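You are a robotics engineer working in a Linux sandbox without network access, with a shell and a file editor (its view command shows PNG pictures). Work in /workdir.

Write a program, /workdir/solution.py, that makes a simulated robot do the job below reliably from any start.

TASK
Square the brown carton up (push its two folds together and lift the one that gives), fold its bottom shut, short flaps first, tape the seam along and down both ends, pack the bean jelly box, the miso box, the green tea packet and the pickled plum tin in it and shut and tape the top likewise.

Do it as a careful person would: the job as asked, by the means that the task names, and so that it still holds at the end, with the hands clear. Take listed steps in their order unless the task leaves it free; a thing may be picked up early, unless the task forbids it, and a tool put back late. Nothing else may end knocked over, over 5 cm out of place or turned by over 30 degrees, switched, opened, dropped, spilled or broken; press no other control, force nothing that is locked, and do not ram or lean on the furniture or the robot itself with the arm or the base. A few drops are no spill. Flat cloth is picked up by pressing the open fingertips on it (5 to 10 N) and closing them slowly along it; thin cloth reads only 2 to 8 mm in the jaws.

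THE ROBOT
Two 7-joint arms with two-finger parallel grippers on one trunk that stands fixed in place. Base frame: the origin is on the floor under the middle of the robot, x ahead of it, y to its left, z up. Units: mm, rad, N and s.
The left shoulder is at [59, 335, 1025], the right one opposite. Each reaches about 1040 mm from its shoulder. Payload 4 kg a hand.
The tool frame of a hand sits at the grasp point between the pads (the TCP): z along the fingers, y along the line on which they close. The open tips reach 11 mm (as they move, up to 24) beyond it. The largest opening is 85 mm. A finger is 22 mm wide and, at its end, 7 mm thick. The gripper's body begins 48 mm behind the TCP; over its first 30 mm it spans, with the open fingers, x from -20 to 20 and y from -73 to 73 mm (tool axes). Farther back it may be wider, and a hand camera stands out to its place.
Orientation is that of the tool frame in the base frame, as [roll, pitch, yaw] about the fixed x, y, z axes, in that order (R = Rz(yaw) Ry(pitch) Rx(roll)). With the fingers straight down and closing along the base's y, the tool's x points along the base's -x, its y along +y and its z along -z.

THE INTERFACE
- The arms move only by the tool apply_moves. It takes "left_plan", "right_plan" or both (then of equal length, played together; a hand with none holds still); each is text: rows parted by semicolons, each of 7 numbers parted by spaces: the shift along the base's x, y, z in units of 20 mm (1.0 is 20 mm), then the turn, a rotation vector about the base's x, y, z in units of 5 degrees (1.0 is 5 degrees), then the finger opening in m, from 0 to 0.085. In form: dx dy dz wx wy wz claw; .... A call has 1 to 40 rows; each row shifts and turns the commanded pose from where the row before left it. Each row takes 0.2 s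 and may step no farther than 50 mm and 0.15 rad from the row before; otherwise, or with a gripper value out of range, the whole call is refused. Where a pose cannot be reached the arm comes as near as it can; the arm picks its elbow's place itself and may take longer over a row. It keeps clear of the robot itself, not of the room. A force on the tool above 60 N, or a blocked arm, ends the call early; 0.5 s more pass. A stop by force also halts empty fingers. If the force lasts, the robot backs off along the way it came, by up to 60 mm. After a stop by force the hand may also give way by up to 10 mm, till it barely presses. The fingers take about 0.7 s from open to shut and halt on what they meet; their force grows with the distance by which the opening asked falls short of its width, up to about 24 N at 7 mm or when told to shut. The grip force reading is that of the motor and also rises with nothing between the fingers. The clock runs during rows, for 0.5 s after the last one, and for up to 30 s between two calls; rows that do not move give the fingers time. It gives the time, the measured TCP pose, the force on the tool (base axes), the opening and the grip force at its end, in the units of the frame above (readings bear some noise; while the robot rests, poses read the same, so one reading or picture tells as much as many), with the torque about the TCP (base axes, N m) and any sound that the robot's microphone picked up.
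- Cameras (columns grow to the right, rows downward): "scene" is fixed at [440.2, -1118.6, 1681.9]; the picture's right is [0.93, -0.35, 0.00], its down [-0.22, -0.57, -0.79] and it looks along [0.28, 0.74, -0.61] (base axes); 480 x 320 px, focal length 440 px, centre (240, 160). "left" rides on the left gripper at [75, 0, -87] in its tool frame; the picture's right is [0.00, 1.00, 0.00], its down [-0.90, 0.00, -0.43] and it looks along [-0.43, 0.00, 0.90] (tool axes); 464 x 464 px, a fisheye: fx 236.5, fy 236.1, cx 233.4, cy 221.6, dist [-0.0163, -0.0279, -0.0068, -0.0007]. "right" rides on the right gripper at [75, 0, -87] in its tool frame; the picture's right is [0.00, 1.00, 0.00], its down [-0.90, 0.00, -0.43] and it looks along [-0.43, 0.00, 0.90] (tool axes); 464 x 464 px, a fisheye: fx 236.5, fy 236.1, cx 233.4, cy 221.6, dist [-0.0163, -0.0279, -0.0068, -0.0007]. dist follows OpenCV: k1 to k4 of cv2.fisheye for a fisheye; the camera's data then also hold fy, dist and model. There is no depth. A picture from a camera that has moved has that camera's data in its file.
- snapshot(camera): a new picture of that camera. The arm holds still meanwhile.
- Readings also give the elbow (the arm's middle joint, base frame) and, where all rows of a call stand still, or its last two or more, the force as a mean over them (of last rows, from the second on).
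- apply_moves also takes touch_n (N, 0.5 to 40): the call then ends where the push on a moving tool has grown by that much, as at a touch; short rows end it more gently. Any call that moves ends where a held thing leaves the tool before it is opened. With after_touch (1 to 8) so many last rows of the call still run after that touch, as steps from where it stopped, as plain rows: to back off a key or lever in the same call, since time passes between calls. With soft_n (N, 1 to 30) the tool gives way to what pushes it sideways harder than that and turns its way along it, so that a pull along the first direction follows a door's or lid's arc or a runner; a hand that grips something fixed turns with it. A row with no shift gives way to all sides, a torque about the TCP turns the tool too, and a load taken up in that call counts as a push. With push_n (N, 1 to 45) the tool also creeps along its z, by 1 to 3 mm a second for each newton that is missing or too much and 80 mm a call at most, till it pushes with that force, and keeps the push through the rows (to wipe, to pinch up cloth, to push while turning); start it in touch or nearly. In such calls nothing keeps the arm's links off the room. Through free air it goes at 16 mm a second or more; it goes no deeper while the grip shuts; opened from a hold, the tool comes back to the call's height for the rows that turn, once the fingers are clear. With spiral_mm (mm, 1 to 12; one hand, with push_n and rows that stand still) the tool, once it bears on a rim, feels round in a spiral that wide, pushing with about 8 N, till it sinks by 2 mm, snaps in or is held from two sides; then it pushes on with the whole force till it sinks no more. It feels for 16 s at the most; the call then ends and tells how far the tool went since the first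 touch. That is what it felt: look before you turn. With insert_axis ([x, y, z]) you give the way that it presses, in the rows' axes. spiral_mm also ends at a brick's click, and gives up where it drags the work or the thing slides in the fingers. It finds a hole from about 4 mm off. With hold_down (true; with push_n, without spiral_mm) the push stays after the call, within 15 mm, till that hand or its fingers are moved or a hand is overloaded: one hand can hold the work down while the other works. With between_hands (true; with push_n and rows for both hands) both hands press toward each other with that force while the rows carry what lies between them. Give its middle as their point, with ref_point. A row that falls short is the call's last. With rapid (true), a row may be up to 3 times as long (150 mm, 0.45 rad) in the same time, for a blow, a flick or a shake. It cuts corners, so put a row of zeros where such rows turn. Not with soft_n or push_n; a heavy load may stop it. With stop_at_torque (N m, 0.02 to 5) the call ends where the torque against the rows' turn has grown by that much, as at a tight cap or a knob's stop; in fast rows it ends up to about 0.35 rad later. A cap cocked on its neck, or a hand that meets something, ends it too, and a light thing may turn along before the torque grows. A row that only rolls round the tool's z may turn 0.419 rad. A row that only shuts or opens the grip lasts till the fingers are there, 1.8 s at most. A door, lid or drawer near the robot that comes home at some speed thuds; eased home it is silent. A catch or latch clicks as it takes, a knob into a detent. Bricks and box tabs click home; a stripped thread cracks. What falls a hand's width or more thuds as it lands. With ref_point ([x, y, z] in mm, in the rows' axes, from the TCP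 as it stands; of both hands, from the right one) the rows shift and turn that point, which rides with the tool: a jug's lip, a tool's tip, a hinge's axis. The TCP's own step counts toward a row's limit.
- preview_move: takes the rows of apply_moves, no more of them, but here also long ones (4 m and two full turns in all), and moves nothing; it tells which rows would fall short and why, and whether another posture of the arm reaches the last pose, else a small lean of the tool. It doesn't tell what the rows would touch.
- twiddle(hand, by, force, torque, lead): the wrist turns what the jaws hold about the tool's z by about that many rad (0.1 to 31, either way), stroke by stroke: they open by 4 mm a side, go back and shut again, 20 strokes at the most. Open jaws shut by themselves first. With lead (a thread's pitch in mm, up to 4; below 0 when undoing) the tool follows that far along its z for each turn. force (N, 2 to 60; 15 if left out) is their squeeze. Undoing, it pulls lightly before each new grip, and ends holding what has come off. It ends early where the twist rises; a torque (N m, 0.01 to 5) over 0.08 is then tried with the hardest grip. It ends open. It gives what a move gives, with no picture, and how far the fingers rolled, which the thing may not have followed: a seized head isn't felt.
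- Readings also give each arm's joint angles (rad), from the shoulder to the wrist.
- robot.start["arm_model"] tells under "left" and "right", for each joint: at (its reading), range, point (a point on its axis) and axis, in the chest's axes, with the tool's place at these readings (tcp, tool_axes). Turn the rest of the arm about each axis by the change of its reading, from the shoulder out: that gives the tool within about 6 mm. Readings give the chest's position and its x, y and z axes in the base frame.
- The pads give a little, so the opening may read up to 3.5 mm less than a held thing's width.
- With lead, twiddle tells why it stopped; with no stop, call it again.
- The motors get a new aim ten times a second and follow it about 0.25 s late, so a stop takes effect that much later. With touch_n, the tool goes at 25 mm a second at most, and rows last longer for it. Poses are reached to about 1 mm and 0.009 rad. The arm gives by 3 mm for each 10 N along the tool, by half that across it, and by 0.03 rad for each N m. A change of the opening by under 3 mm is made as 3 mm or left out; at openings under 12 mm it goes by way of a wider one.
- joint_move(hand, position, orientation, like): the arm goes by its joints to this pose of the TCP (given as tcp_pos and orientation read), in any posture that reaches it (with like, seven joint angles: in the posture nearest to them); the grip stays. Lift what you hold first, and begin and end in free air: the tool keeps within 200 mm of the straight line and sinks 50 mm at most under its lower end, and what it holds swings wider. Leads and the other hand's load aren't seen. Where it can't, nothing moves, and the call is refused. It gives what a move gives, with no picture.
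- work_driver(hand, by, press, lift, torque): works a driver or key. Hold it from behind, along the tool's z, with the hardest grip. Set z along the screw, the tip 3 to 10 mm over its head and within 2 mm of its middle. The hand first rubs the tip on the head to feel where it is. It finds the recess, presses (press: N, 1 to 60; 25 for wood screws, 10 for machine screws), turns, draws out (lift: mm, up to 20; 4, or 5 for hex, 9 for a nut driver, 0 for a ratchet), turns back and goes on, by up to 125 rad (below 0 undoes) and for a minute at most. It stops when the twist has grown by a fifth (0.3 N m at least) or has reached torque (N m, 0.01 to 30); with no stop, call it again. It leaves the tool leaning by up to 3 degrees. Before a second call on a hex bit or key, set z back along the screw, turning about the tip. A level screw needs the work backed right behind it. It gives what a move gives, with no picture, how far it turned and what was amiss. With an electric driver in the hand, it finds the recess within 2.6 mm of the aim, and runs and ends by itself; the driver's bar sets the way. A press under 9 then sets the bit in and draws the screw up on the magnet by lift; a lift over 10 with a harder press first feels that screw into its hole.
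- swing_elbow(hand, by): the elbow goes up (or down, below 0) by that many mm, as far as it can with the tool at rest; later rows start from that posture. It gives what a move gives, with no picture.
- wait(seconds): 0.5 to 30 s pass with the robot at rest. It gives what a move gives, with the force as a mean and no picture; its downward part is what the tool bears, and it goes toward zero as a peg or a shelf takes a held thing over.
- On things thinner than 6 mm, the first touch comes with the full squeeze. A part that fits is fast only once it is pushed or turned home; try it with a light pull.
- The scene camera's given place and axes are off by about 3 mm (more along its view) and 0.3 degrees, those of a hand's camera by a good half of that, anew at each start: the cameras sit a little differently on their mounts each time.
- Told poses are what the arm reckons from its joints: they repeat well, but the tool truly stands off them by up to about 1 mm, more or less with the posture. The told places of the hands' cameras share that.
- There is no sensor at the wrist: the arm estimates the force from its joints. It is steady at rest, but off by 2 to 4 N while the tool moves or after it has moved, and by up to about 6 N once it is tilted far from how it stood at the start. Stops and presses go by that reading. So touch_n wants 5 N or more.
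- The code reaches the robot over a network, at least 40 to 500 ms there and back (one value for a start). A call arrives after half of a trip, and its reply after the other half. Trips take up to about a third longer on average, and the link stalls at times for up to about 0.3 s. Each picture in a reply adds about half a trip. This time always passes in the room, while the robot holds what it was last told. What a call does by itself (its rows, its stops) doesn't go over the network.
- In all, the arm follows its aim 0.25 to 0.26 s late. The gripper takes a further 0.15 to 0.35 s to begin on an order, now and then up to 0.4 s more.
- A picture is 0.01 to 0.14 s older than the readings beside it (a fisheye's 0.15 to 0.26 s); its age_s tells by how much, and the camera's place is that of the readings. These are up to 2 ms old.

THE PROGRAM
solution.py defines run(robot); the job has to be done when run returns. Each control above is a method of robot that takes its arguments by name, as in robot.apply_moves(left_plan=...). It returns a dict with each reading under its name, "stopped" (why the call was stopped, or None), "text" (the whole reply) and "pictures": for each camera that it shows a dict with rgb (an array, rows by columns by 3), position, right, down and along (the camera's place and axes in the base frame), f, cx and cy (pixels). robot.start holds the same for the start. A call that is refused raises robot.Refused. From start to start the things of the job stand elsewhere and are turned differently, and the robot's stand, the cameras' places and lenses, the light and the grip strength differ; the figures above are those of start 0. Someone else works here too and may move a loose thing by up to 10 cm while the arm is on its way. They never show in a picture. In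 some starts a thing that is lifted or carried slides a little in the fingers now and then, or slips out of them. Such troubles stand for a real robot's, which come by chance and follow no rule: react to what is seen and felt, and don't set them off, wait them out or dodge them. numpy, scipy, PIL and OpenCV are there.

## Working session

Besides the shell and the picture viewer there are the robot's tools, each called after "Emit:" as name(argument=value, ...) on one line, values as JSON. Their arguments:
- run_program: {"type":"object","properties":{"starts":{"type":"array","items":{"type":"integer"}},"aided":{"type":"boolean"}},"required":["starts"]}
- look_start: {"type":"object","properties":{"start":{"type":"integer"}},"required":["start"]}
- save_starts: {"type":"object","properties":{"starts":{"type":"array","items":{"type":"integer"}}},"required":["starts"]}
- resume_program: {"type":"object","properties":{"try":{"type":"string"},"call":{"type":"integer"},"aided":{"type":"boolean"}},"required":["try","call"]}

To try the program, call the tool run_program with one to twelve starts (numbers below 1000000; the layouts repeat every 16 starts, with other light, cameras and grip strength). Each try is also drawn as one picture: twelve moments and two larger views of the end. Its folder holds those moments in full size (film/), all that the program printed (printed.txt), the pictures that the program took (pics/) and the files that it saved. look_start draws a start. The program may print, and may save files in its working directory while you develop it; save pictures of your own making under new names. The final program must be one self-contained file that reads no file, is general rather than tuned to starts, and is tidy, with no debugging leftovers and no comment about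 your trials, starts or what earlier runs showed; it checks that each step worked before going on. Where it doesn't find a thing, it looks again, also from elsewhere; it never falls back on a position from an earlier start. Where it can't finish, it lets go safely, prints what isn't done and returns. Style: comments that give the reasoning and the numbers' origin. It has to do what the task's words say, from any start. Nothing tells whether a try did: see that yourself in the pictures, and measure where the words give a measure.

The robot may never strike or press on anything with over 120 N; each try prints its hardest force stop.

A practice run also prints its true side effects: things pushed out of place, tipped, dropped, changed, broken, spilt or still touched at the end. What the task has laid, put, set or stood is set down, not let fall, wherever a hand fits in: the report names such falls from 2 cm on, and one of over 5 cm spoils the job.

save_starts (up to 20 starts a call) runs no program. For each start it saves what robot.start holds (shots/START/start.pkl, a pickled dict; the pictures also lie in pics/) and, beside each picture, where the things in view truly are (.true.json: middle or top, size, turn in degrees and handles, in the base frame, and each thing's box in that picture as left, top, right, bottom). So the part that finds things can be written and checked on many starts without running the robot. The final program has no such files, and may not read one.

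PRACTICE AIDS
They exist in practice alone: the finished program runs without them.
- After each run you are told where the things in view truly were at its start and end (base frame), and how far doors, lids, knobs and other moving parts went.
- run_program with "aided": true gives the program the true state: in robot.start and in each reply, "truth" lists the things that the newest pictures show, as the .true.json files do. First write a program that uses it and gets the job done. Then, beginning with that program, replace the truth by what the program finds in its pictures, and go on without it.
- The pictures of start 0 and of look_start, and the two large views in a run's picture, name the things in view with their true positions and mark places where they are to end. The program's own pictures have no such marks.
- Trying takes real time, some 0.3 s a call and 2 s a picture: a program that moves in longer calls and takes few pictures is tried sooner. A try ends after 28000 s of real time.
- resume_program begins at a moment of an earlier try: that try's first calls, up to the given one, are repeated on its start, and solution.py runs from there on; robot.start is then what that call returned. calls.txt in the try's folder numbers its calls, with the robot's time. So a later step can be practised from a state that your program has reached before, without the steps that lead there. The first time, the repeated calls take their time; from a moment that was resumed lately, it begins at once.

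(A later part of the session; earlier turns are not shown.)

View /workdir/runs/048_start1/film.png

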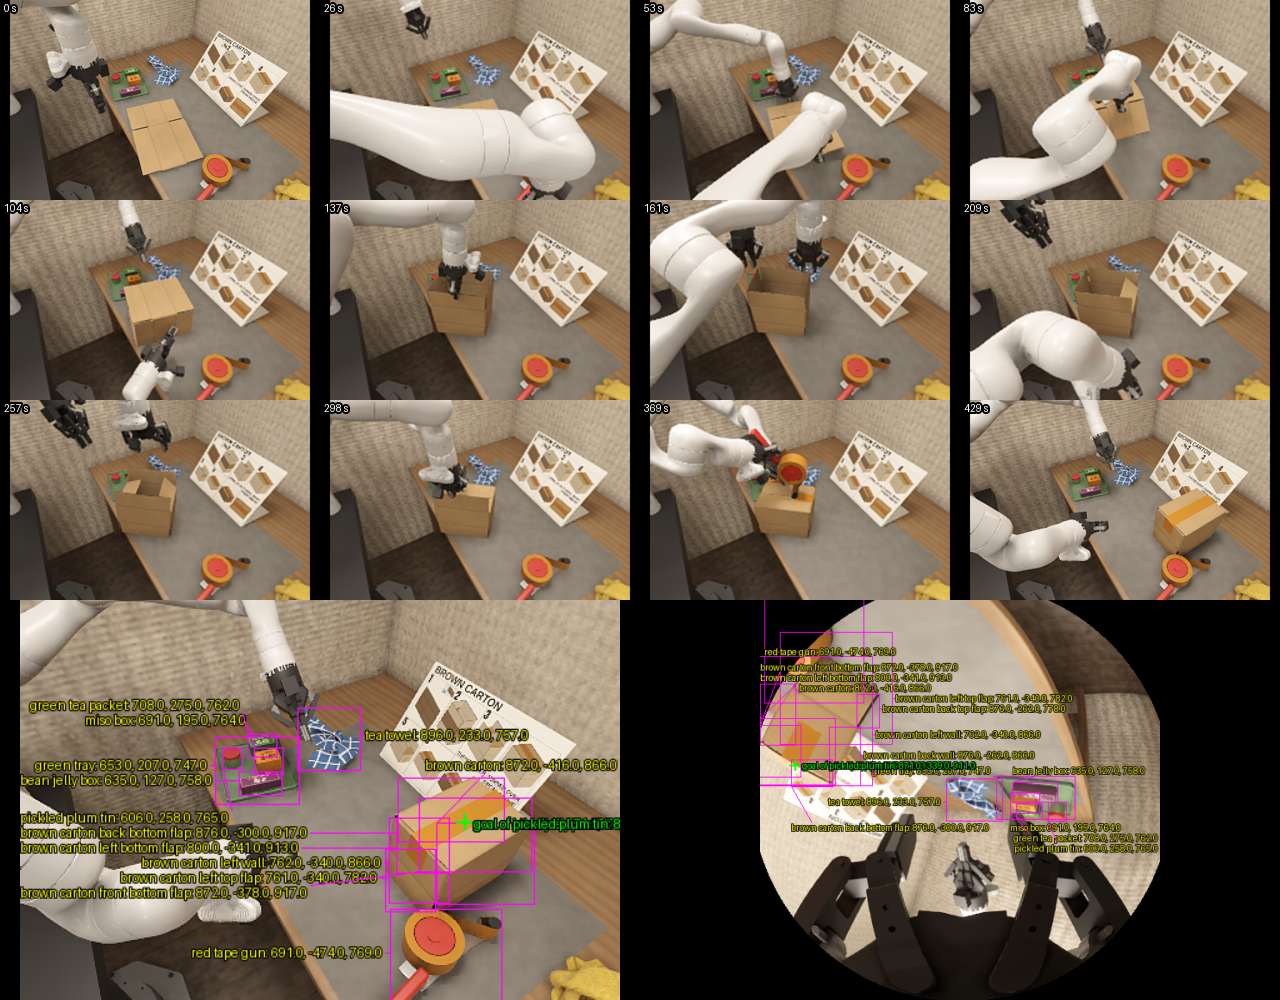

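```bash
cd /workdir; sec(){ awk -v a=$2 -v b=$3 '/^== [0-9]/{on=($2>=a&&$2<=b)} on' runs/048_start$1/log.txt | cut -c1-${4:-190}; }; sec 1 8 10 | tail -18 | head -12; echo; sec 2 8 10 | sed -n 7,26p; sed -n 155,171p runs/048_start1/calls.txt | cut -c1-260; ls runs/048_start1/shot1[5-7]*; cat runs/048_start1/printed.txt | head
```

```text
  154   389 leave     R e[-1  2  0] F[ 0 -1 -4] g22 L e[ 2 -1 13] F[-2  1 21] g0 heard: snap
      joints of right off plan by 1.36 [1.71, 1.38, 2.5, 2.09, -1.8, 1.68, -1.67] [2.32, 0.48, 1.82, 2.1, -1.38, 0.32, -1.56]
  155   391 let go    R e[-1  2 -1] F[-1 -1 -4] g22 L e[0 0 0] F[0 0 2] g0 
      joints of right off plan by 1.36 [1.71, 1.38, 2.5, 2.09, -1.8, 1.68, -1.67] [2.32, 0.48, 1.82, 2.1, -1.38, 0.32, -1.56]
== 9 put the tape gun back  call 155  t=391
   grip: gun centre in tool [ 41.5 -17.   30.7] expected [ 39.1 -18.   27.9] yaw/tilt -31.0 94 gap 22.1
 plan put the tape gun back =1.00 1.00 0s ['r az-169 ln35']
== 10 turn the carton on its end  call 165  t=417
 plan turn the carton =1.00 1.00 1s ['r az-103 ln56', 'l az94 ln37']
   carton off by [ 250.  -237.9   -0. ] 40.4 deg lewa=87.6 lebofl=89.9 letofl=-1 babofl=90.2 frbofl=90.2
 PLAN FAIL turn the carton ['-0.43>-0.39>-0.39>-0.37', 'reach', '-3.71>-3.07', 'reach', 'reach', 'reach', 'reach', 'reach']
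      why: -0.37 l turn18 [ 7  3 19] s16 ; 0.29 l reach take4 ; 0.47 r reach start0

  145   398 stick+on  R e[0 0 5] F[ 1 -2  5] g22 L e[ 0 -1 13] F[-1  4 18] g64 heard: rip, rip, rip, ripheard: rip, rip
  146   401 make way  R e[0 0 5] F[ 0 -2  5] g22 L e[0 0 0] F[-1  2  1] g0 heard: rip
  147   403 brace     R e[0 0 5] F[ 1 -2  3] g22 L e[ 0  0 12] F[-5  5 16] g0 
  149   415 along+off R e[-3  2 -1] F[-4  3 -6] g22 L e[ 2 -2 12] F[-2  2 16] g0 heard: rip, rip, rip, rip, rip
      joints of right off plan by 1.36 [1.7, 1.89, 2.73, 2.17, -1.72, 1.74, -1.77] [2.26, 1.11, 1.75, 2.18, -1.38, 0.38, -1.76]
  150   419 cut       R e[-1  1  0] F[-1  1 -4] g22 L e[ 2 -1 12] F[-2  2 16] g0 
      joints of right off plan by 1.45 [1.7, 2.05, 2.78, 2.19, -1.76, 1.77, -1.89] [2.25, 1.15, 1.64, 2.21, -1.57, 0.31, -1.66]
      ## babofl=90.3 lebofl=90 frbofl=90.2 ribofl=90 lewa=88.4 off [ 2 -2 -1] [0 1 1]
  152   424 leave     R e[0 1 0] F[-1 -1 -5] g22 L e[ 2 -1 12] F[-2  2 16] g0 
      joints of right off plan by 1.02 [1.71, 1.39, 2.6, 1.94, -1.58, 1.79, -1.79] [2.24, 0.78, 2.01, 1.95, -1.03, 0.77, -2.01]
  153   426 let go    R e[0 1 0] F[-1 -1 -4] g22 L e[-1  0  0] F[ 0  1 -1] g0 
      joints of right off plan by 1.02 [1.71, 1.39, 2.6, 1.94, -1.58, 1.79, -1.79] [2.24, 0.78, 2.01, 1.95, -1.03, 0.77, -2.01]
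== 9 put the tape gun back  call 153  t=426
   grip: gun centre in tool [ 34.7 -16.8  37. ] expected [ 32.6 -18.   35.2] yaw/tilt -44.0 88 gap 22.1
 plan put the tape gun back =1.00 1.00 1s ['r az-180 ln47']
  162   454           R e[ 1 -1  4] F[ 2 -1  3] g22 
== 10 turn the carton on its end  call 164  t=460
 plan turn the carton =1.00 1.00 1s ['r az-98 ln43', 'l az92 ln51']
   carton off by [ -63.2 -185.4  -49.1] 90.4 deg lewa=88.4 babofl=90.2 letofl=-1.4 lebofl=89.9 frbofl=90.2 ribofl=89.9 frtofl=8.9
 PLAN FAIL turn the carton ['-5.00>-4.98', '-5.01', 'reach', 'reach', '-5.02', '-5.00>-4.97', 'reach', 'reach']
155 391.3 s snapshot
156 394.6 s joint_move
157 398.2 s joint_move
158 401.2 s joint_move
159 404.3 s joint_move
160 407.5 s joint_move
161 410.3 s apply_moves
162 412.1 s apply_moves
163 413.5 s apply_moves
164 416.7 s apply_moves
165 418.6 s apply_moves
166 421.8 s joint_move
167 425.0 s joint_move
168 428.3 s joint_move
169 428.4 s snapshot
170 428.7 s snapshot
runs/048_start1/shot153.pkl
runs/048_start1/shot156.pkl
runs/048_start1/shot170.pkl
runs/048_start1/shot171.pkl
```

```bash
cd /workdir; tail -45 runs/025_start1/solution.py | cut -c1-220; grep -v "^   ##" runs/025_start1/log.txt | tail -22 | cut -c1-170
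```

```text
    c=(A(*t['centre'])-b.place('right'))@b.tool('right'); c0=-g[0]@g[1]
    log('   grip: gun centre in tool',c,'expected',c0,'yaw/tilt',t['yaw'],t['tilt'],'gap',b.gap('right'))
    a=np.degrees(np.arctan2(c[0],c[2])-np.arctan2(c0[0],c0[2]))
    if abs(a)>3: self.hold_gun((g[0],g[1]@turn(Y,-a))); log('   pivoted by %.1f'%a); return True
    return False
def t_survey(self):
    b=self.bot; st=b.robot.start; r=self.room=find_room([View(p,None) for p in st['pictures'].values()]); log('room',r.corner,r.yaw)
    solids=np.vstack([r.table+np.r_[0,0,70,np.zeros(12)],r.rest])
    for h,left in(('left',-330),('right',-950)):
        tg=r.corner+r.deep*170+r.leftward*left; home=bearing(b.arms[h].shoulder-tg)
        b.begin(best_plan(b,'look',(plan_look(b,h,tg,solids,85,(300,420),(home-50,home+50),(0,n)) for n in(20,45,65))),solids); snap(self,h)
    snap(self,'scene'); T=b.T
    self.gun=true_thing('gun',T['red tape gun']); self.tray=true_thing('tray',T['green tray']); self.goods={n:true_thing(n,T[n]) for n in GOODS}
    self.carton=truth_carton(T,None); self.carton.flaps=np.nan_to_num(self.carton.flaps)
    json.dump(dict(T=T,room=[r.corner.tolist(),r.yaw]),open('layout.json','w'))
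if TRUTH: Job.see_carton,Job.see_gun,Job.see_goods,Job.see_grip,Job.survey=t_carton,t_gun,t_goods,t_grip,t_survey
def state(job):
    def plain(o):
        if isinstance(o,(Carton,Thing,Room,Pose)): return ('@',type(o).__name__,plain(o.__dict__))
        if isinstance(o,dict): return {k:plain(v) for k,v in o.items()}
        return o
    return plain({**{k:v for k,v in job.__dict__.items() if k not in('bot','shots')},'_told':job.bot.told,'_carry':job.bot.carrying,'_n':job.bot.n})
def restore(job,s):
    def back(o):
        if isinstance(o,tuple) and len(o)==3 and isinstance(o[0],str) and o[0]=='@':
            x=object.__new__(globals()[o[1]]); x.__dict__.update(back(o[2])); return x
        if isinstance(o,dict): return {k:back(v) for k,v in o.items()}
        return o
    s=back(s); b=job.bot; b.told,b.carrying,b.n=s.pop('_told'),s.pop('_carry'),s.pop('_n'); job.__dict__.update(s); job.hold_gun(s.get('grip'))
def run(robot):
    first=0
    if RESUME:
        first,s,start=pickle.loads(base64.b64decode(RESUME)); robot.start.update(start)
    job=Job(robot); b=job.bot; b.n=0; b.job=job; job.shots=[]; b.T={t['name']:t for t in robot.start.get('truth',[])}
    if RESUME: restore(job,s)
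    keep={k:robot.start[k] for k in('arm_model','chest position','chest axes')}
    for k,(name,step) in list(enumerate(job.steps()))[first:LAST+1]:
        if not globals().get('MOCK'): pickle.dump((k,state(job),keep),open('state%02d.pkl'%k,'wb'))
        log('== %d %s  call %d  t=%.0f'%(k,name,b.n,b.last['clock'])); job.stepname=name
        try: step()
        except Exception as e:
            log('FAILED',k,name,repr(e)[:200],'' if isinstance(e,Trouble) else traceback.format_exc()[-700:]); return job
        if k==1: log('   spot',job.spot,job.seam)
    if not globals().get('MOCK'): pickle.dump((k+1,state(job),keep),open('state%02d.pkl'%(k+1),'wb'))
    log('== END call %d t=%.0f'%(b.n,b.last['clock']),b.heard); return job
== 0 find the things  call 0  t=0
room [490. 485. 740.] 0.0
 plan look 1.00 0s ['l az167 ln14']
FAILED 0 find the things KeyError('left_joint angles')  line 1604, in t_survey
    b.begin(best_plan(b,'look',(plan_look(b,h,tg,solids,85,(300,420),(home-50,home+50),(0,n)) for n in(20,45,65))),solids); snap(self,h)
                                                                                                                            ~~~~^^^^^^^^
  File "solution.py", line 1533, in snap
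    q={h:b.joints(h) for h in HANDS},gap={h:b.gap(h) for h in HANDS},carton=self.carton and dict(self.carton.__dict__),grip=getattr(self,'grip',None)))
         ~~~~~~~~^^^
  File "solution.py", line 657, in joints
    return np.array(self.last[hand + "_joint angles"], float)
                    ~~~~~~~~~^^^^^^^^^^^^^^^^^^^^^^^^
KeyError: 'left_joint angles'
```

```bash
cd /workdir; ls; wc -l src/*.py dev/*
```

```text
__pycache__
dev
pics
runs
shots
solution.py
src
start0
tmp
    133 src/10_geometry.py
    178 src/20_body.py
    150 src/30_things.py
    200 src/40_planner.py
    131 src/50_motion.py
     65 src/60_vision.py
    445 src/70_plans.py
    346 src/80_job.py
    285 dev/base.py
     28 dev/base0.py
     11 dev/build.py
     42 dev/geo.py
     25 dev/kin.py
      2 dev/last.sh
      9 dev/lay.py
      0 dev/layouts
      2 dev/log.sh
      4 dev/logs.sh
      3 dev/mk.sh
     52 dev/mock.py
     19 dev/mont.py
    216 dev/overlay.py
     16 dev/plan_view.py
     26 dev/room.py
      0 dev/rooms.json
     12 dev/shots.py
     14 dev/tips.py
   2414 total
```

```bash
cd /workdir; cat src/10_geometry.py src/20_body.py src/30_things.py
```

```text
"""Squares a flat carton, shuts and tapes its bottom, packs it, and shuts and tapes its top.

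Every step looks (a model of the thing is fitted to the hands' pictures), plans (many ways
of holding the hands are tried against a model of the room and the robot), acts, and checks.
Lengths are in mm and angles in degrees, except for joint angles (rad).
"""
import copy
import itertools
import re

import cv2
import numpy as np
from scipy.spatial.distance import cdist
from scipy.spatial.transform import Rotation

X, Y, Z = np.eye(3)
HANDS = ("left", "right")
OTHER = {"left": "right", "right": "left"}
SIDE = {"left": 1, "right": -1}


class Trouble(Exception):
    """A step could not be planned, was stopped, or did not have its effect."""


# ---------------------------------------------------------------------------------------
# Geometry. All of it broadcasts, so that hundreds of candidates are handled at once.
# ---------------------------------------------------------------------------------------

def vec(*parts):
    return np.stack(np.broadcast_arrays(*parts), -1).astype(float)


def col(numbers):
    return np.asarray(numbers, float)[..., None]


def norm(v):
    return np.linalg.norm(v, axis=-1)


def unit(v):
    return v / col(norm(v))


def dot(a, b):
    return (a * b).sum(-1)


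def cosd(angle):
    return np.cos(np.radians(angle))


def sind(angle):
    return np.sin(np.radians(angle))


def heading(angle):
    return vec(cosd(angle), sind(angle), 0)


def bearing(v):
    return np.degrees(np.arctan2(v[..., 1], v[..., 0]))


def wrap(angle, period=360):
    return (angle + period / 2) % period - period / 2


def level(point, z=0.0):
    """The point at another height."""
    return vec(point[..., 0], point[..., 1], z)


def turn(axis, angle):
    """The matrix of a turn about a unit axis."""
    k = np.cross(np.eye(3), np.asarray(axis, float)[..., None, :])
    return np.eye(3) + col(col(sind(angle))) * k + col(col(1 - cosd(angle))) * (k @ k)


def apply(matrix, v):
    return (matrix @ col(v))[..., 0]


def flip(matrix):
    return np.swapaxes(matrix, -1, -2)


def frame(z, y):
    """Axes with this z, and y as near to the given one as can be."""
    z, y = np.broadcast_arrays(unit(z), y)
    y = unit(y - z * col(dot(y, z)))
    return np.stack([np.cross(y, z), y, z], -1)


def rotvec(matrix):
    return Rotation.from_matrix(matrix).as_rotvec()


def between(start, end, step, angle):
    """Poses (place, axes) from after start up to end, at most step mm and angle rad apart."""
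    shift, spin = end[0] - start[0], rotvec(end[1] @ flip(start[1]))
    return max(1, int(np.ceil(max(norm(shift).max() / step, norm(spin).max() / angle) - 1e-6))), \
        lambda t: (start[0] + shift * t, Rotation.from_rotvec(spin * t).as_matrix() @ start[1])


def solid(centre, axes, half):
    """A block as one row: centre, axes, half sizes."""
    return np.concatenate([centre, np.ravel(axes), half])[None]


def corners(solids):
    signs = np.array(list(itertools.product((-1, 1), repeat=3)))
    return solids[:, None, :3] + (signs * solids[:, None, 12:]) @ flip(solids[:, 3:12].reshape(-1, 3, 3))


def distance(points, solids, matters=np.inf):
    """How far each point is from the nearest block (below 0 inside one); beyond matters, at least that far."""
    flat = points.reshape(-1, 3).astype(np.float32).T
    axes = flip(solids[:, 3:12].reshape(-1, 3, 3)).astype(np.float32)
    middle, half = apply(axes, solids[:, :3]).astype(np.float32), solids[:, 12:].astype(np.float32)
    low, high = flat.min(1), flat.max(1)
    least = (np.abs(axes @ (high + low) / 2 - middle) - np.abs(axes) @ (high - low) / 2 - half).max(1)
    near = least <= max(matters, least.min())
    over = [np.abs(axes[near, i] @ flat - middle[near, i, None]) - half[near, i, None] for i in range(3)]
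    outside = np.sqrt(sum(np.maximum(o, 0) ** 2 for o in over))
    inside = np.minimum(np.maximum(np.maximum(over[0], over[1]), over[2]), 0)
    return (outside + inside).min(0).reshape(points.shape[:-1])


def distance_to_balls(points, balls):
    """How far each point is from the nearest ball (rows of x, y, z, radius)."""
    return (cdist(balls[:, :3], points.reshape(-1, 3)) - balls[:, 3:4]).min(0).reshape(points.shape[:-1])


# ---------------------------------------------------------------------------------------
# The robot's body, as balls: rows of x, y, z, radius, and the room that is wanted round it.
# ---------------------------------------------------------------------------------------

TIP_WIDTH, TIP_THICK = 22.0, 7.3
WRIST = 310.0               # from the wrist's centre to the TCP, by the arm model
REACH = (245.0, 728.0)      # from the shoulder to the wrist's centre, at the elbow's two limits


def tip_reach(gap):
    """How far the tips stand beyond the TCP: 11 mm when open, 23.5 when shut, on an arc."""
    return np.interp(gap, [0, 20, 40, 60, 85], [23.5, 23.3, 22, 18.5, 11])


# Tool frame. The camera's outer face (x = 96) and the box opposite (x = -52.5) were measured
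# by touch, the rest in pictures of the hand.
HAND_BODY = np.array(
    [(0, y, -64, 19, 10) for y in (-18, 0, 18)]
    + [(0, 0, -102, 34, 14), (0, 0, -130, 38, 16), (0, 0, -165, 44, 20), (56, 0, -112, 17, 14)]
    + [(x, y, z, 9, 10) for x, z in ((70, -90), (87, -91), (87, -107)) for y in (-12, 12)]
    + [(-42, y, z, 10.5, 10) for y in (-15, 15) for z in (-93, -110)]
    + [(x, y, -152, 24, 14) for x, y in ((58, -34), (58, 0), (58, 34), (28, -28), (28, 28))]
    + [(0, 0, z, 47, 25) for z in (-205, -250)], float)


def hand_balls(gap):
    """The hand at an opening. The tips' balls are mere points, as tips are meant to touch."""
    end, pad = tip_reach(gap), gap / 2 + TIP_THICK / 2
    crank = np.interp(gap, [0, 40, 60, 85], [39, 18, 8, -7])    # the linkage's first link, 32 mm long
    knuckle, knuckle_z = 30.6 + 31.7 * cosd(crank), -83.5 + 31.7 * sind(crank)
    joint, joint_z = gap / 2 + 25, end - 51
    finger = [(7.3, pad, end - 3.7, 0, 3.6), (7.3, pad, end - 15, 2, 3.6), (7.3, pad + 1, end - 28, 4, 3.6),
              (6, pad + 7, end - 40, 8, 5), (7, joint, joint_z, 7, 7),
              (7, (joint + knuckle) / 2, (joint_z + knuckle_z) / 2, 7, 8), (7, knuckle, knuckle_z, 7, 8)]
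    both = [(sx * x, sy * y, z, r, room) for x, y, z, r, room in finger for sx in (-1, 1) for sy in (-1, 1)]
    return np.vstack([both, HAND_BODY])


# The links: (from joint, to joint, share of the way, radius, room). The elbow wants the most
# room, since the robot picks its place itself and may differ a little from the plan.
LINKS = np.array([(1, 3, 0.4, 52, 25), (1, 3, 0.6, 48, 30), (1, 3, 0.8, 52, 40), (1, 3, 1.0, 64, 45),
                  (3, 5, 0.3, 50, 40), (3, 5, 0.55, 48, 35), (3, 5, 0.8, 48, 30), (3, 5, 1.0, 55, 30)])


class Arm:
    """One arm's kinematics, for many postures at once."""

    def __init__(self, start, hand):
        model = start["arm_model"][hand]
        chest = np.array(start["chest position"], float)
        axes = Rotation.from_matrix(np.array(start["chest axes"], float).T).as_matrix()
        self.at = np.array(model["at"])
        self.low, self.high = np.array(model["range"]).T
        self.points = np.array(model["point"]) @ axes.T + chest
        self.axes = unit(np.array(model["axis"]) @ axes.T)
        self.tcp = axes @ np.array(model["tcp"]) + chest
        self.tool = axes @ Rotation.from_matrix(np.array(model["tool_axes"]).T).as_matrix()
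        self.shoulder = self.points[1]
        self.load = np.zeros((0, 5))    # what the hand holds, as balls in the tool frame

    def forward(self, q):
        """The TCP, the tool's axes, and a point on and the direction of each joint's axis."""
        spins = turn(self.axes, np.degrees(q - self.at))
        spin, shift = np.tile(np.eye(3), (len(q), 1, 1)), np.zeros((len(q), 3))
        points, axes = np.empty((2, len(q), 7, 3))
        for i in range(7):
            points[:, i], axes[:, i] = spin @ self.points[i] + shift, spin @ self.axes[i]
            spin = spin @ spins[:, i]
            shift = points[:, i] - spin @ self.points[i]
        return spin @ self.tcp + shift, spin @ self.tool, points, axes

    def track(self, q, place, tool, rounds, damping=1e-4):
        """Goes to a pose with the least joint motion, as the robot does in its rows.

        Gives the postures, what is left of the error (mm; a rad counts as 300), and the joints' places.
        """
        for left in range(rounds, -1, -1):
            now, axes, points, joint_axes = self.forward(q)
            spin = tool @ flip(axes)
            skew = (spin - flip(spin))[:, [2, 0, 1], [1, 2, 0]] / 2
            angle = np.arctan2(norm(skew), (np.trace(spin, axis1=1, axis2=2) - 1) / 2)
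            error = np.hstack([(place - now) / 1000, 0.3 * skew * col(angle / (norm(skew) + 1e-9))])
            if not left:
                return q, norm(error) * 1000, points
            jac = np.concatenate([np.cross(joint_axes, now[:, None] - points) / 1000, joint_axes * 0.3], 2)
            step = apply(jac, np.linalg.solve(flip(jac) @ jac + damping * np.eye(6), col(error))[..., 0])
            q = q + step * np.minimum(1, 0.6 / (np.abs(step).max(1, keepdims=True) + 1e-9))

    def stretch(self, place, tool):
        """How well a pose lies within reach: 1 is comfortable, 0 is at the limit."""
        span = norm(place - WRIST * tool[..., 2] - self.shoulder)
        return np.minimum((REACH[1] - span) / 30, (span - REACH[0]) / 40)

    def ease(self, q):
        """The same for the joints' limits and the straight postures, which the robot doesn't like to pass."""
        limits = np.delete(np.minimum(q - self.low, self.high - q), 3, 1) / (0.4, 0.3, 0.4, 0.4, 0.2, 0.5)
        return np.min([limits.min(1), np.abs(q[:, 5]) / 0.3, q[:, 1] / 0.15, q[:, 3] / 0.15], 0)

    @staticmethod
    def elbow_rise(points):
        """How far the elbow stands above the line from shoulder to wrist. joint_move shuns less than 35 mm."""
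        line, upper = unit(points[:, 5] - points[:, 1]), points[:, 3] - points[:, 1]
        return upper[:, 2] - line[:, 2] * dot(upper, line)

    def hand(self, gap):
        return np.vstack([hand_balls(gap), self.load])

    @staticmethod
    def links(points):
        a, b = LINKS[:, :2].astype(int).T
        return points[:, a] + (points[:, b] - points[:, a]) * LINKS[:, 2:3]

    def body(self, q, gap):
        """The centres of all balls for each posture (links first), and their radius and room."""
        place, tool, points, _ = self.forward(q)
        hand = self.hand(gap)
        centres = np.concatenate([self.links(points), place[:, None] + hand[:, :3] @ flip(tool)], 1)
        return centres, np.vstack([LINKS[:, 3:], hand[:, 3:]])

    def balls(self, q, gap):
        """One posture, as rows of x, y, z, radius."""
        centres, sizes = self.body(q[None], gap)
        return np.hstack([centres[0], sizes[:, :1]])


def aim(azimuth, lean, roll=0):
    """Tool axes for a hand that leans from upright toward an azimuth.

    With no roll the fingers close along a level line and the camera is on the upper side.
    """
    upright = np.column_stack([-X, Y, -Z])
    return turn(Z, azimuth) @ turn(Y, lean) @ upright @ turn(Z, roll)


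def touch(point, tool, gap, toward, finger=0):
    """The pose in which the tips, going toward a direction, first meet something at a point.

    finger is +1 or -1 for the one finger on that side of the tool's y, or 0 for both.
    Within 5 degrees of flat, the middle of an edge counts instead of its corner.
    """
    lead = np.clip(12 * apply(flip(tool), toward), -1, 1)
    middle = finger * (gap + TIP_THICK) / 2
    half = np.where(finger == 0, gap / 2 + TIP_THICK, TIP_THICK / 2)
    corner = vec(lead[..., 0] * TIP_WIDTH / 2, middle + lead[..., 1] * half, tip_reach(gap))
    return Pose(point - apply(tool, corner), tool, gap)


class Pose:
    """A hand's place, axes and opening.

    press is added to the place only when the move is made: the arm is springy (about
    0.75 mm for each N), so aiming past a surface sets the force on it.
    """

    def __init__(self, place, tool, gap, press=np.zeros(3)):
        self.place, self.tool, self.gap, self.press = place, tool, gap, press

    def __add__(self, shift):
        return Pose(self.place + shift, self.tool, self.gap, self.press)

    def __sub__(self, shift):
        return self + -shift

    def pressing(self, press):
        return Pose(self.place, self.tool, self.gap, press)

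    def opened(self, gap):
        return Pose(self.place, self.tool, gap, self.press)

    def back(self, length):
        """Drawn back along the fingers."""
        return self - self.tool[..., 2] * length

    def carried(self, spin, start, end):
        """Moved with a thing that turns by spin while its point start goes to end."""
        return Pose(end + apply(spin, self.place - start), spin @ self.tool, self.gap, apply(spin, self.press))


# ---------------------------------------------------------------------------------------
# The things of the job. Their sizes are the makers' and were checked in pictures.
# ---------------------------------------------------------------------------------------

TABLE = 740.0
LONG, WIDE, HIGH, FLAP, CARD = 220.0, 150.0, 101.0, 76.0, 3.2   # the carton, inside; its flaps; its card
SUNK = 4.0      # the short flaps' creases lie this much lower, so that the long flaps shut over them
SLOT = 3.0      # what is cut away at each side of a flap


class Carton:
    """Its axes run along the long walls, across them, and toward the end whose flaps are flaps[1].

    Walls 0 to 3 face -across, +along, +across and -along. skew is the angle between a long
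    and a short wall (2 when flat, 90 when square); a flap is at 0 when open and 90 when shut.
    """

    def __init__(self, centre, axes, skew, flaps=None):
        self.centre, self.axes, self.skew = centre, axes, skew
        self.flaps = np.zeros((2, 4)) if flaps is None else flaps

    def but(self, **changes):
        other = copy.copy(self)
        other.__dict__.update(changes)
        return other

    def folded(self, walls, angle):
        """With the upper flaps of these walls at that angle."""
        flaps = self.flaps.copy()
        flaps[1, walls] = angle
        return self.but(flaps=flaps)

    def wall(self, i):
        """The middle of a wall's inner face, its outward direction, and half its length and height."""
        along, across, _ = self.axes.T
        sign = 1 if i in (1, 2) else -1
        if i % 2:
            out = along * sind(self.skew) + across * cosd(self.skew)
            return self.centre + sign * along * LONG / 2, sign * out, WIDE / 2, HIGH / 2 - SUNK
        short = across * sind(self.skew) - along * cosd(self.skew)
        return self.centre + sign * short * WIDE / 2, sign * across, LONG / 2, HIGH / 2

    def flap(self, i, end=1):
        """The middle of a flap's crease, the direction to its tip, and the way its outer face looks."""
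        middle, out, _, height = self.wall(i)
        up, angle = self.axes[:, 2] * (2 * end - 1), self.flaps[end, i]
        return middle + up * height, up * cosd(angle) - out * sind(angle), out * cosd(angle) + up * sind(angle)

    def on_flap(self, i, radius, shift):
        """A point on an upper flap's outer face, radius from its crease, and the way into that face."""
        crease, tip, out = self.flap(i)
        return crease + col(radius) * tip + CARD * out + shift, -out

    def solids(self):
        """For each wall: the wall, its flaps[0] and its flaps[1]."""
        plates = []
        for i in range(4):
            middle, out, length, height = self.wall(i)
            plates.append(solid(middle + out * CARD / 2, frame(out, self.axes[:, 2]), (length, height, CARD / 2)))
            for end in (0, 1):
                crease, tip, out = self.flap(i, end)
                plates.append(solid(crease + tip * FLAP / 2 + out * CARD / 2, frame(out, tip),
                                    (length - SLOT, FLAP / 2, CARD / 2)))
        return np.vstack(plates)

    def resting(self):
        return self.but(centre=self.centre + Z * (TABLE - corners(self.solids())[..., 2].min()))

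    def turned(self, spin, centre):
        return self.but(centre=centre, axes=spin @ self.axes)

    def facing(self, yaw):
        """The same standing carton, named so that flaps[1] are the upper ones and along is nearest to yaw."""
        along, across, up = self.axes.T
        flaps, skew = self.flaps, self.skew
        if up[2] < 0:
            across, up, flaps, skew = -across, -up, flaps[::-1, [2, 1, 0, 3]], 180 - skew
        if along @ heading(yaw) < 0:
            along, across, flaps = -along, -across, flaps[:, [2, 3, 0, 1]]
        return Carton(self.centre, np.column_stack([along, across, up]), skew, flaps)


class Thing:
    """A rigid thing: blocks in its own frame, and where that frame is."""

    def __init__(self, blocks, centre, axes):
        self.blocks, self.centre, self.axes = blocks, centre, axes

    def solids(self, grow=0.0):
        return np.vstack([solid(self.centre + self.axes @ b[:3], self.axes @ b[3:12].reshape(3, 3), b[12:] + grow)
                          for b in self.blocks])

    def turned(self, spin, centre):
        return Thing(self.blocks, centre, spin @ self.axes)


def block(size, centre=(0, 0, 0), yaw=0):
    return solid(np.array(centre, float), turn(Z, yaw), np.array(size, float) / 2)


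def drum(diameter, height, centre=(0, 0, 0)):
    """An upright cylinder, as an octagon."""
    return np.vstack([block((diameter, diameter * 0.414, height), centre, yaw) for yaw in (0, 45, 90, 135)])


TRAY, TRAY_FLOOR = (200, 240, 14), 4.0
GOODS = {"miso box": (70, 52, 40), "green tea packet": (75, 48, 36),
         "bean jelly box": (110, 38, 28), "pickled plum tin": (52, 52, 43)}


def goods(name, centre, yaw):
    size = GOODS[name]
    return Thing(drum(size[0], size[2]) if "tin" in name else block(size), centre, turn(Z, yaw))


# The tape gun's frame: x from the handle to the head, z up as it lies on its side, 29 mm above the table.
GUN_HEIGHT, HANDLE_Y = 29.0, -18.0
ROLL, ROLL_RADIUS = np.array([38.0, 9.0, 0.0]), 54.0
ROLLER, ROLLER_RADIUS = np.array([142.0, -50.5, 0.0]), 12.0
GUN_BLOCKS = np.vstack([block((130, 22, 34), (-88, HANDLE_Y, 0)), drum(2 * ROLL_RADIUS, 58, ROLL),
                        block((76, 44, 58), (118, -40, 0), -10)])
GUN_BALLS = np.array(
    [(x, HANDLE_Y, 0, 17, 15) for x in (-138, -108, -78)]
    + [(*(ROLL + heading(a) * (ROLL_RADIUS - 14))[:2], z, 14, 6) for a in range(0, 360, 40) for z in (-15, 15)]
    + [(*ROLLER[:2], z, 0, 4) for z in (-22, 0, 22)]
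    + [(x, y, z, r, 2) for x, y, r in ((128, -27, 0), (105, -30, 8)) for z in (-22, 22)], float)


class Room:
    """The table by its front left corner, where it meets the side wall, and the way into its depth."""

    def __init__(self, corner, yaw):
        self.corner, self.yaw = level(corner, TABLE), yaw
        self.deep, self.leftward = heading(yaw), heading(yaw + 90)
        at = lambda depth, left, z: self.corner + self.deep * depth + self.leftward * left + Z * z
        self.table = block((1000, 2000, 200), at(500, -1000, -100), yaw)
        self.rest = np.vstack([
            block((5000, 400, 3000), at(0, 190, 0), yaw),           # the wall, taken 10 mm nearer
            block((560, 2000, 640), at(720, -1000, 0), yaw),        # the instruction card and all behind it
            block((400, 4000, 3000), at(880, -1000, 0), yaw),       # the back wall
            block((1200, 400, 3000), at(400, -1700, 0), yaw),       # the furniture beyond the table's right end
            block((4000, 4000, 400), (0, 0, 1900)),                 # nothing is known of what is higher up
            block((170, 380, 80), at(385, -230, 0), yaw),           # the cloth behind the tray
            block((320, 910, 200), (0, 0, TABLE - 100)),            # the robot's stand and its arms' feet
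            block((100, 110, 640), (59, 332, TABLE)), block((100, 110, 640), (59, -332, TABLE))])

    def depth(self, points):
        return (points - self.corner) @ self.deep
```

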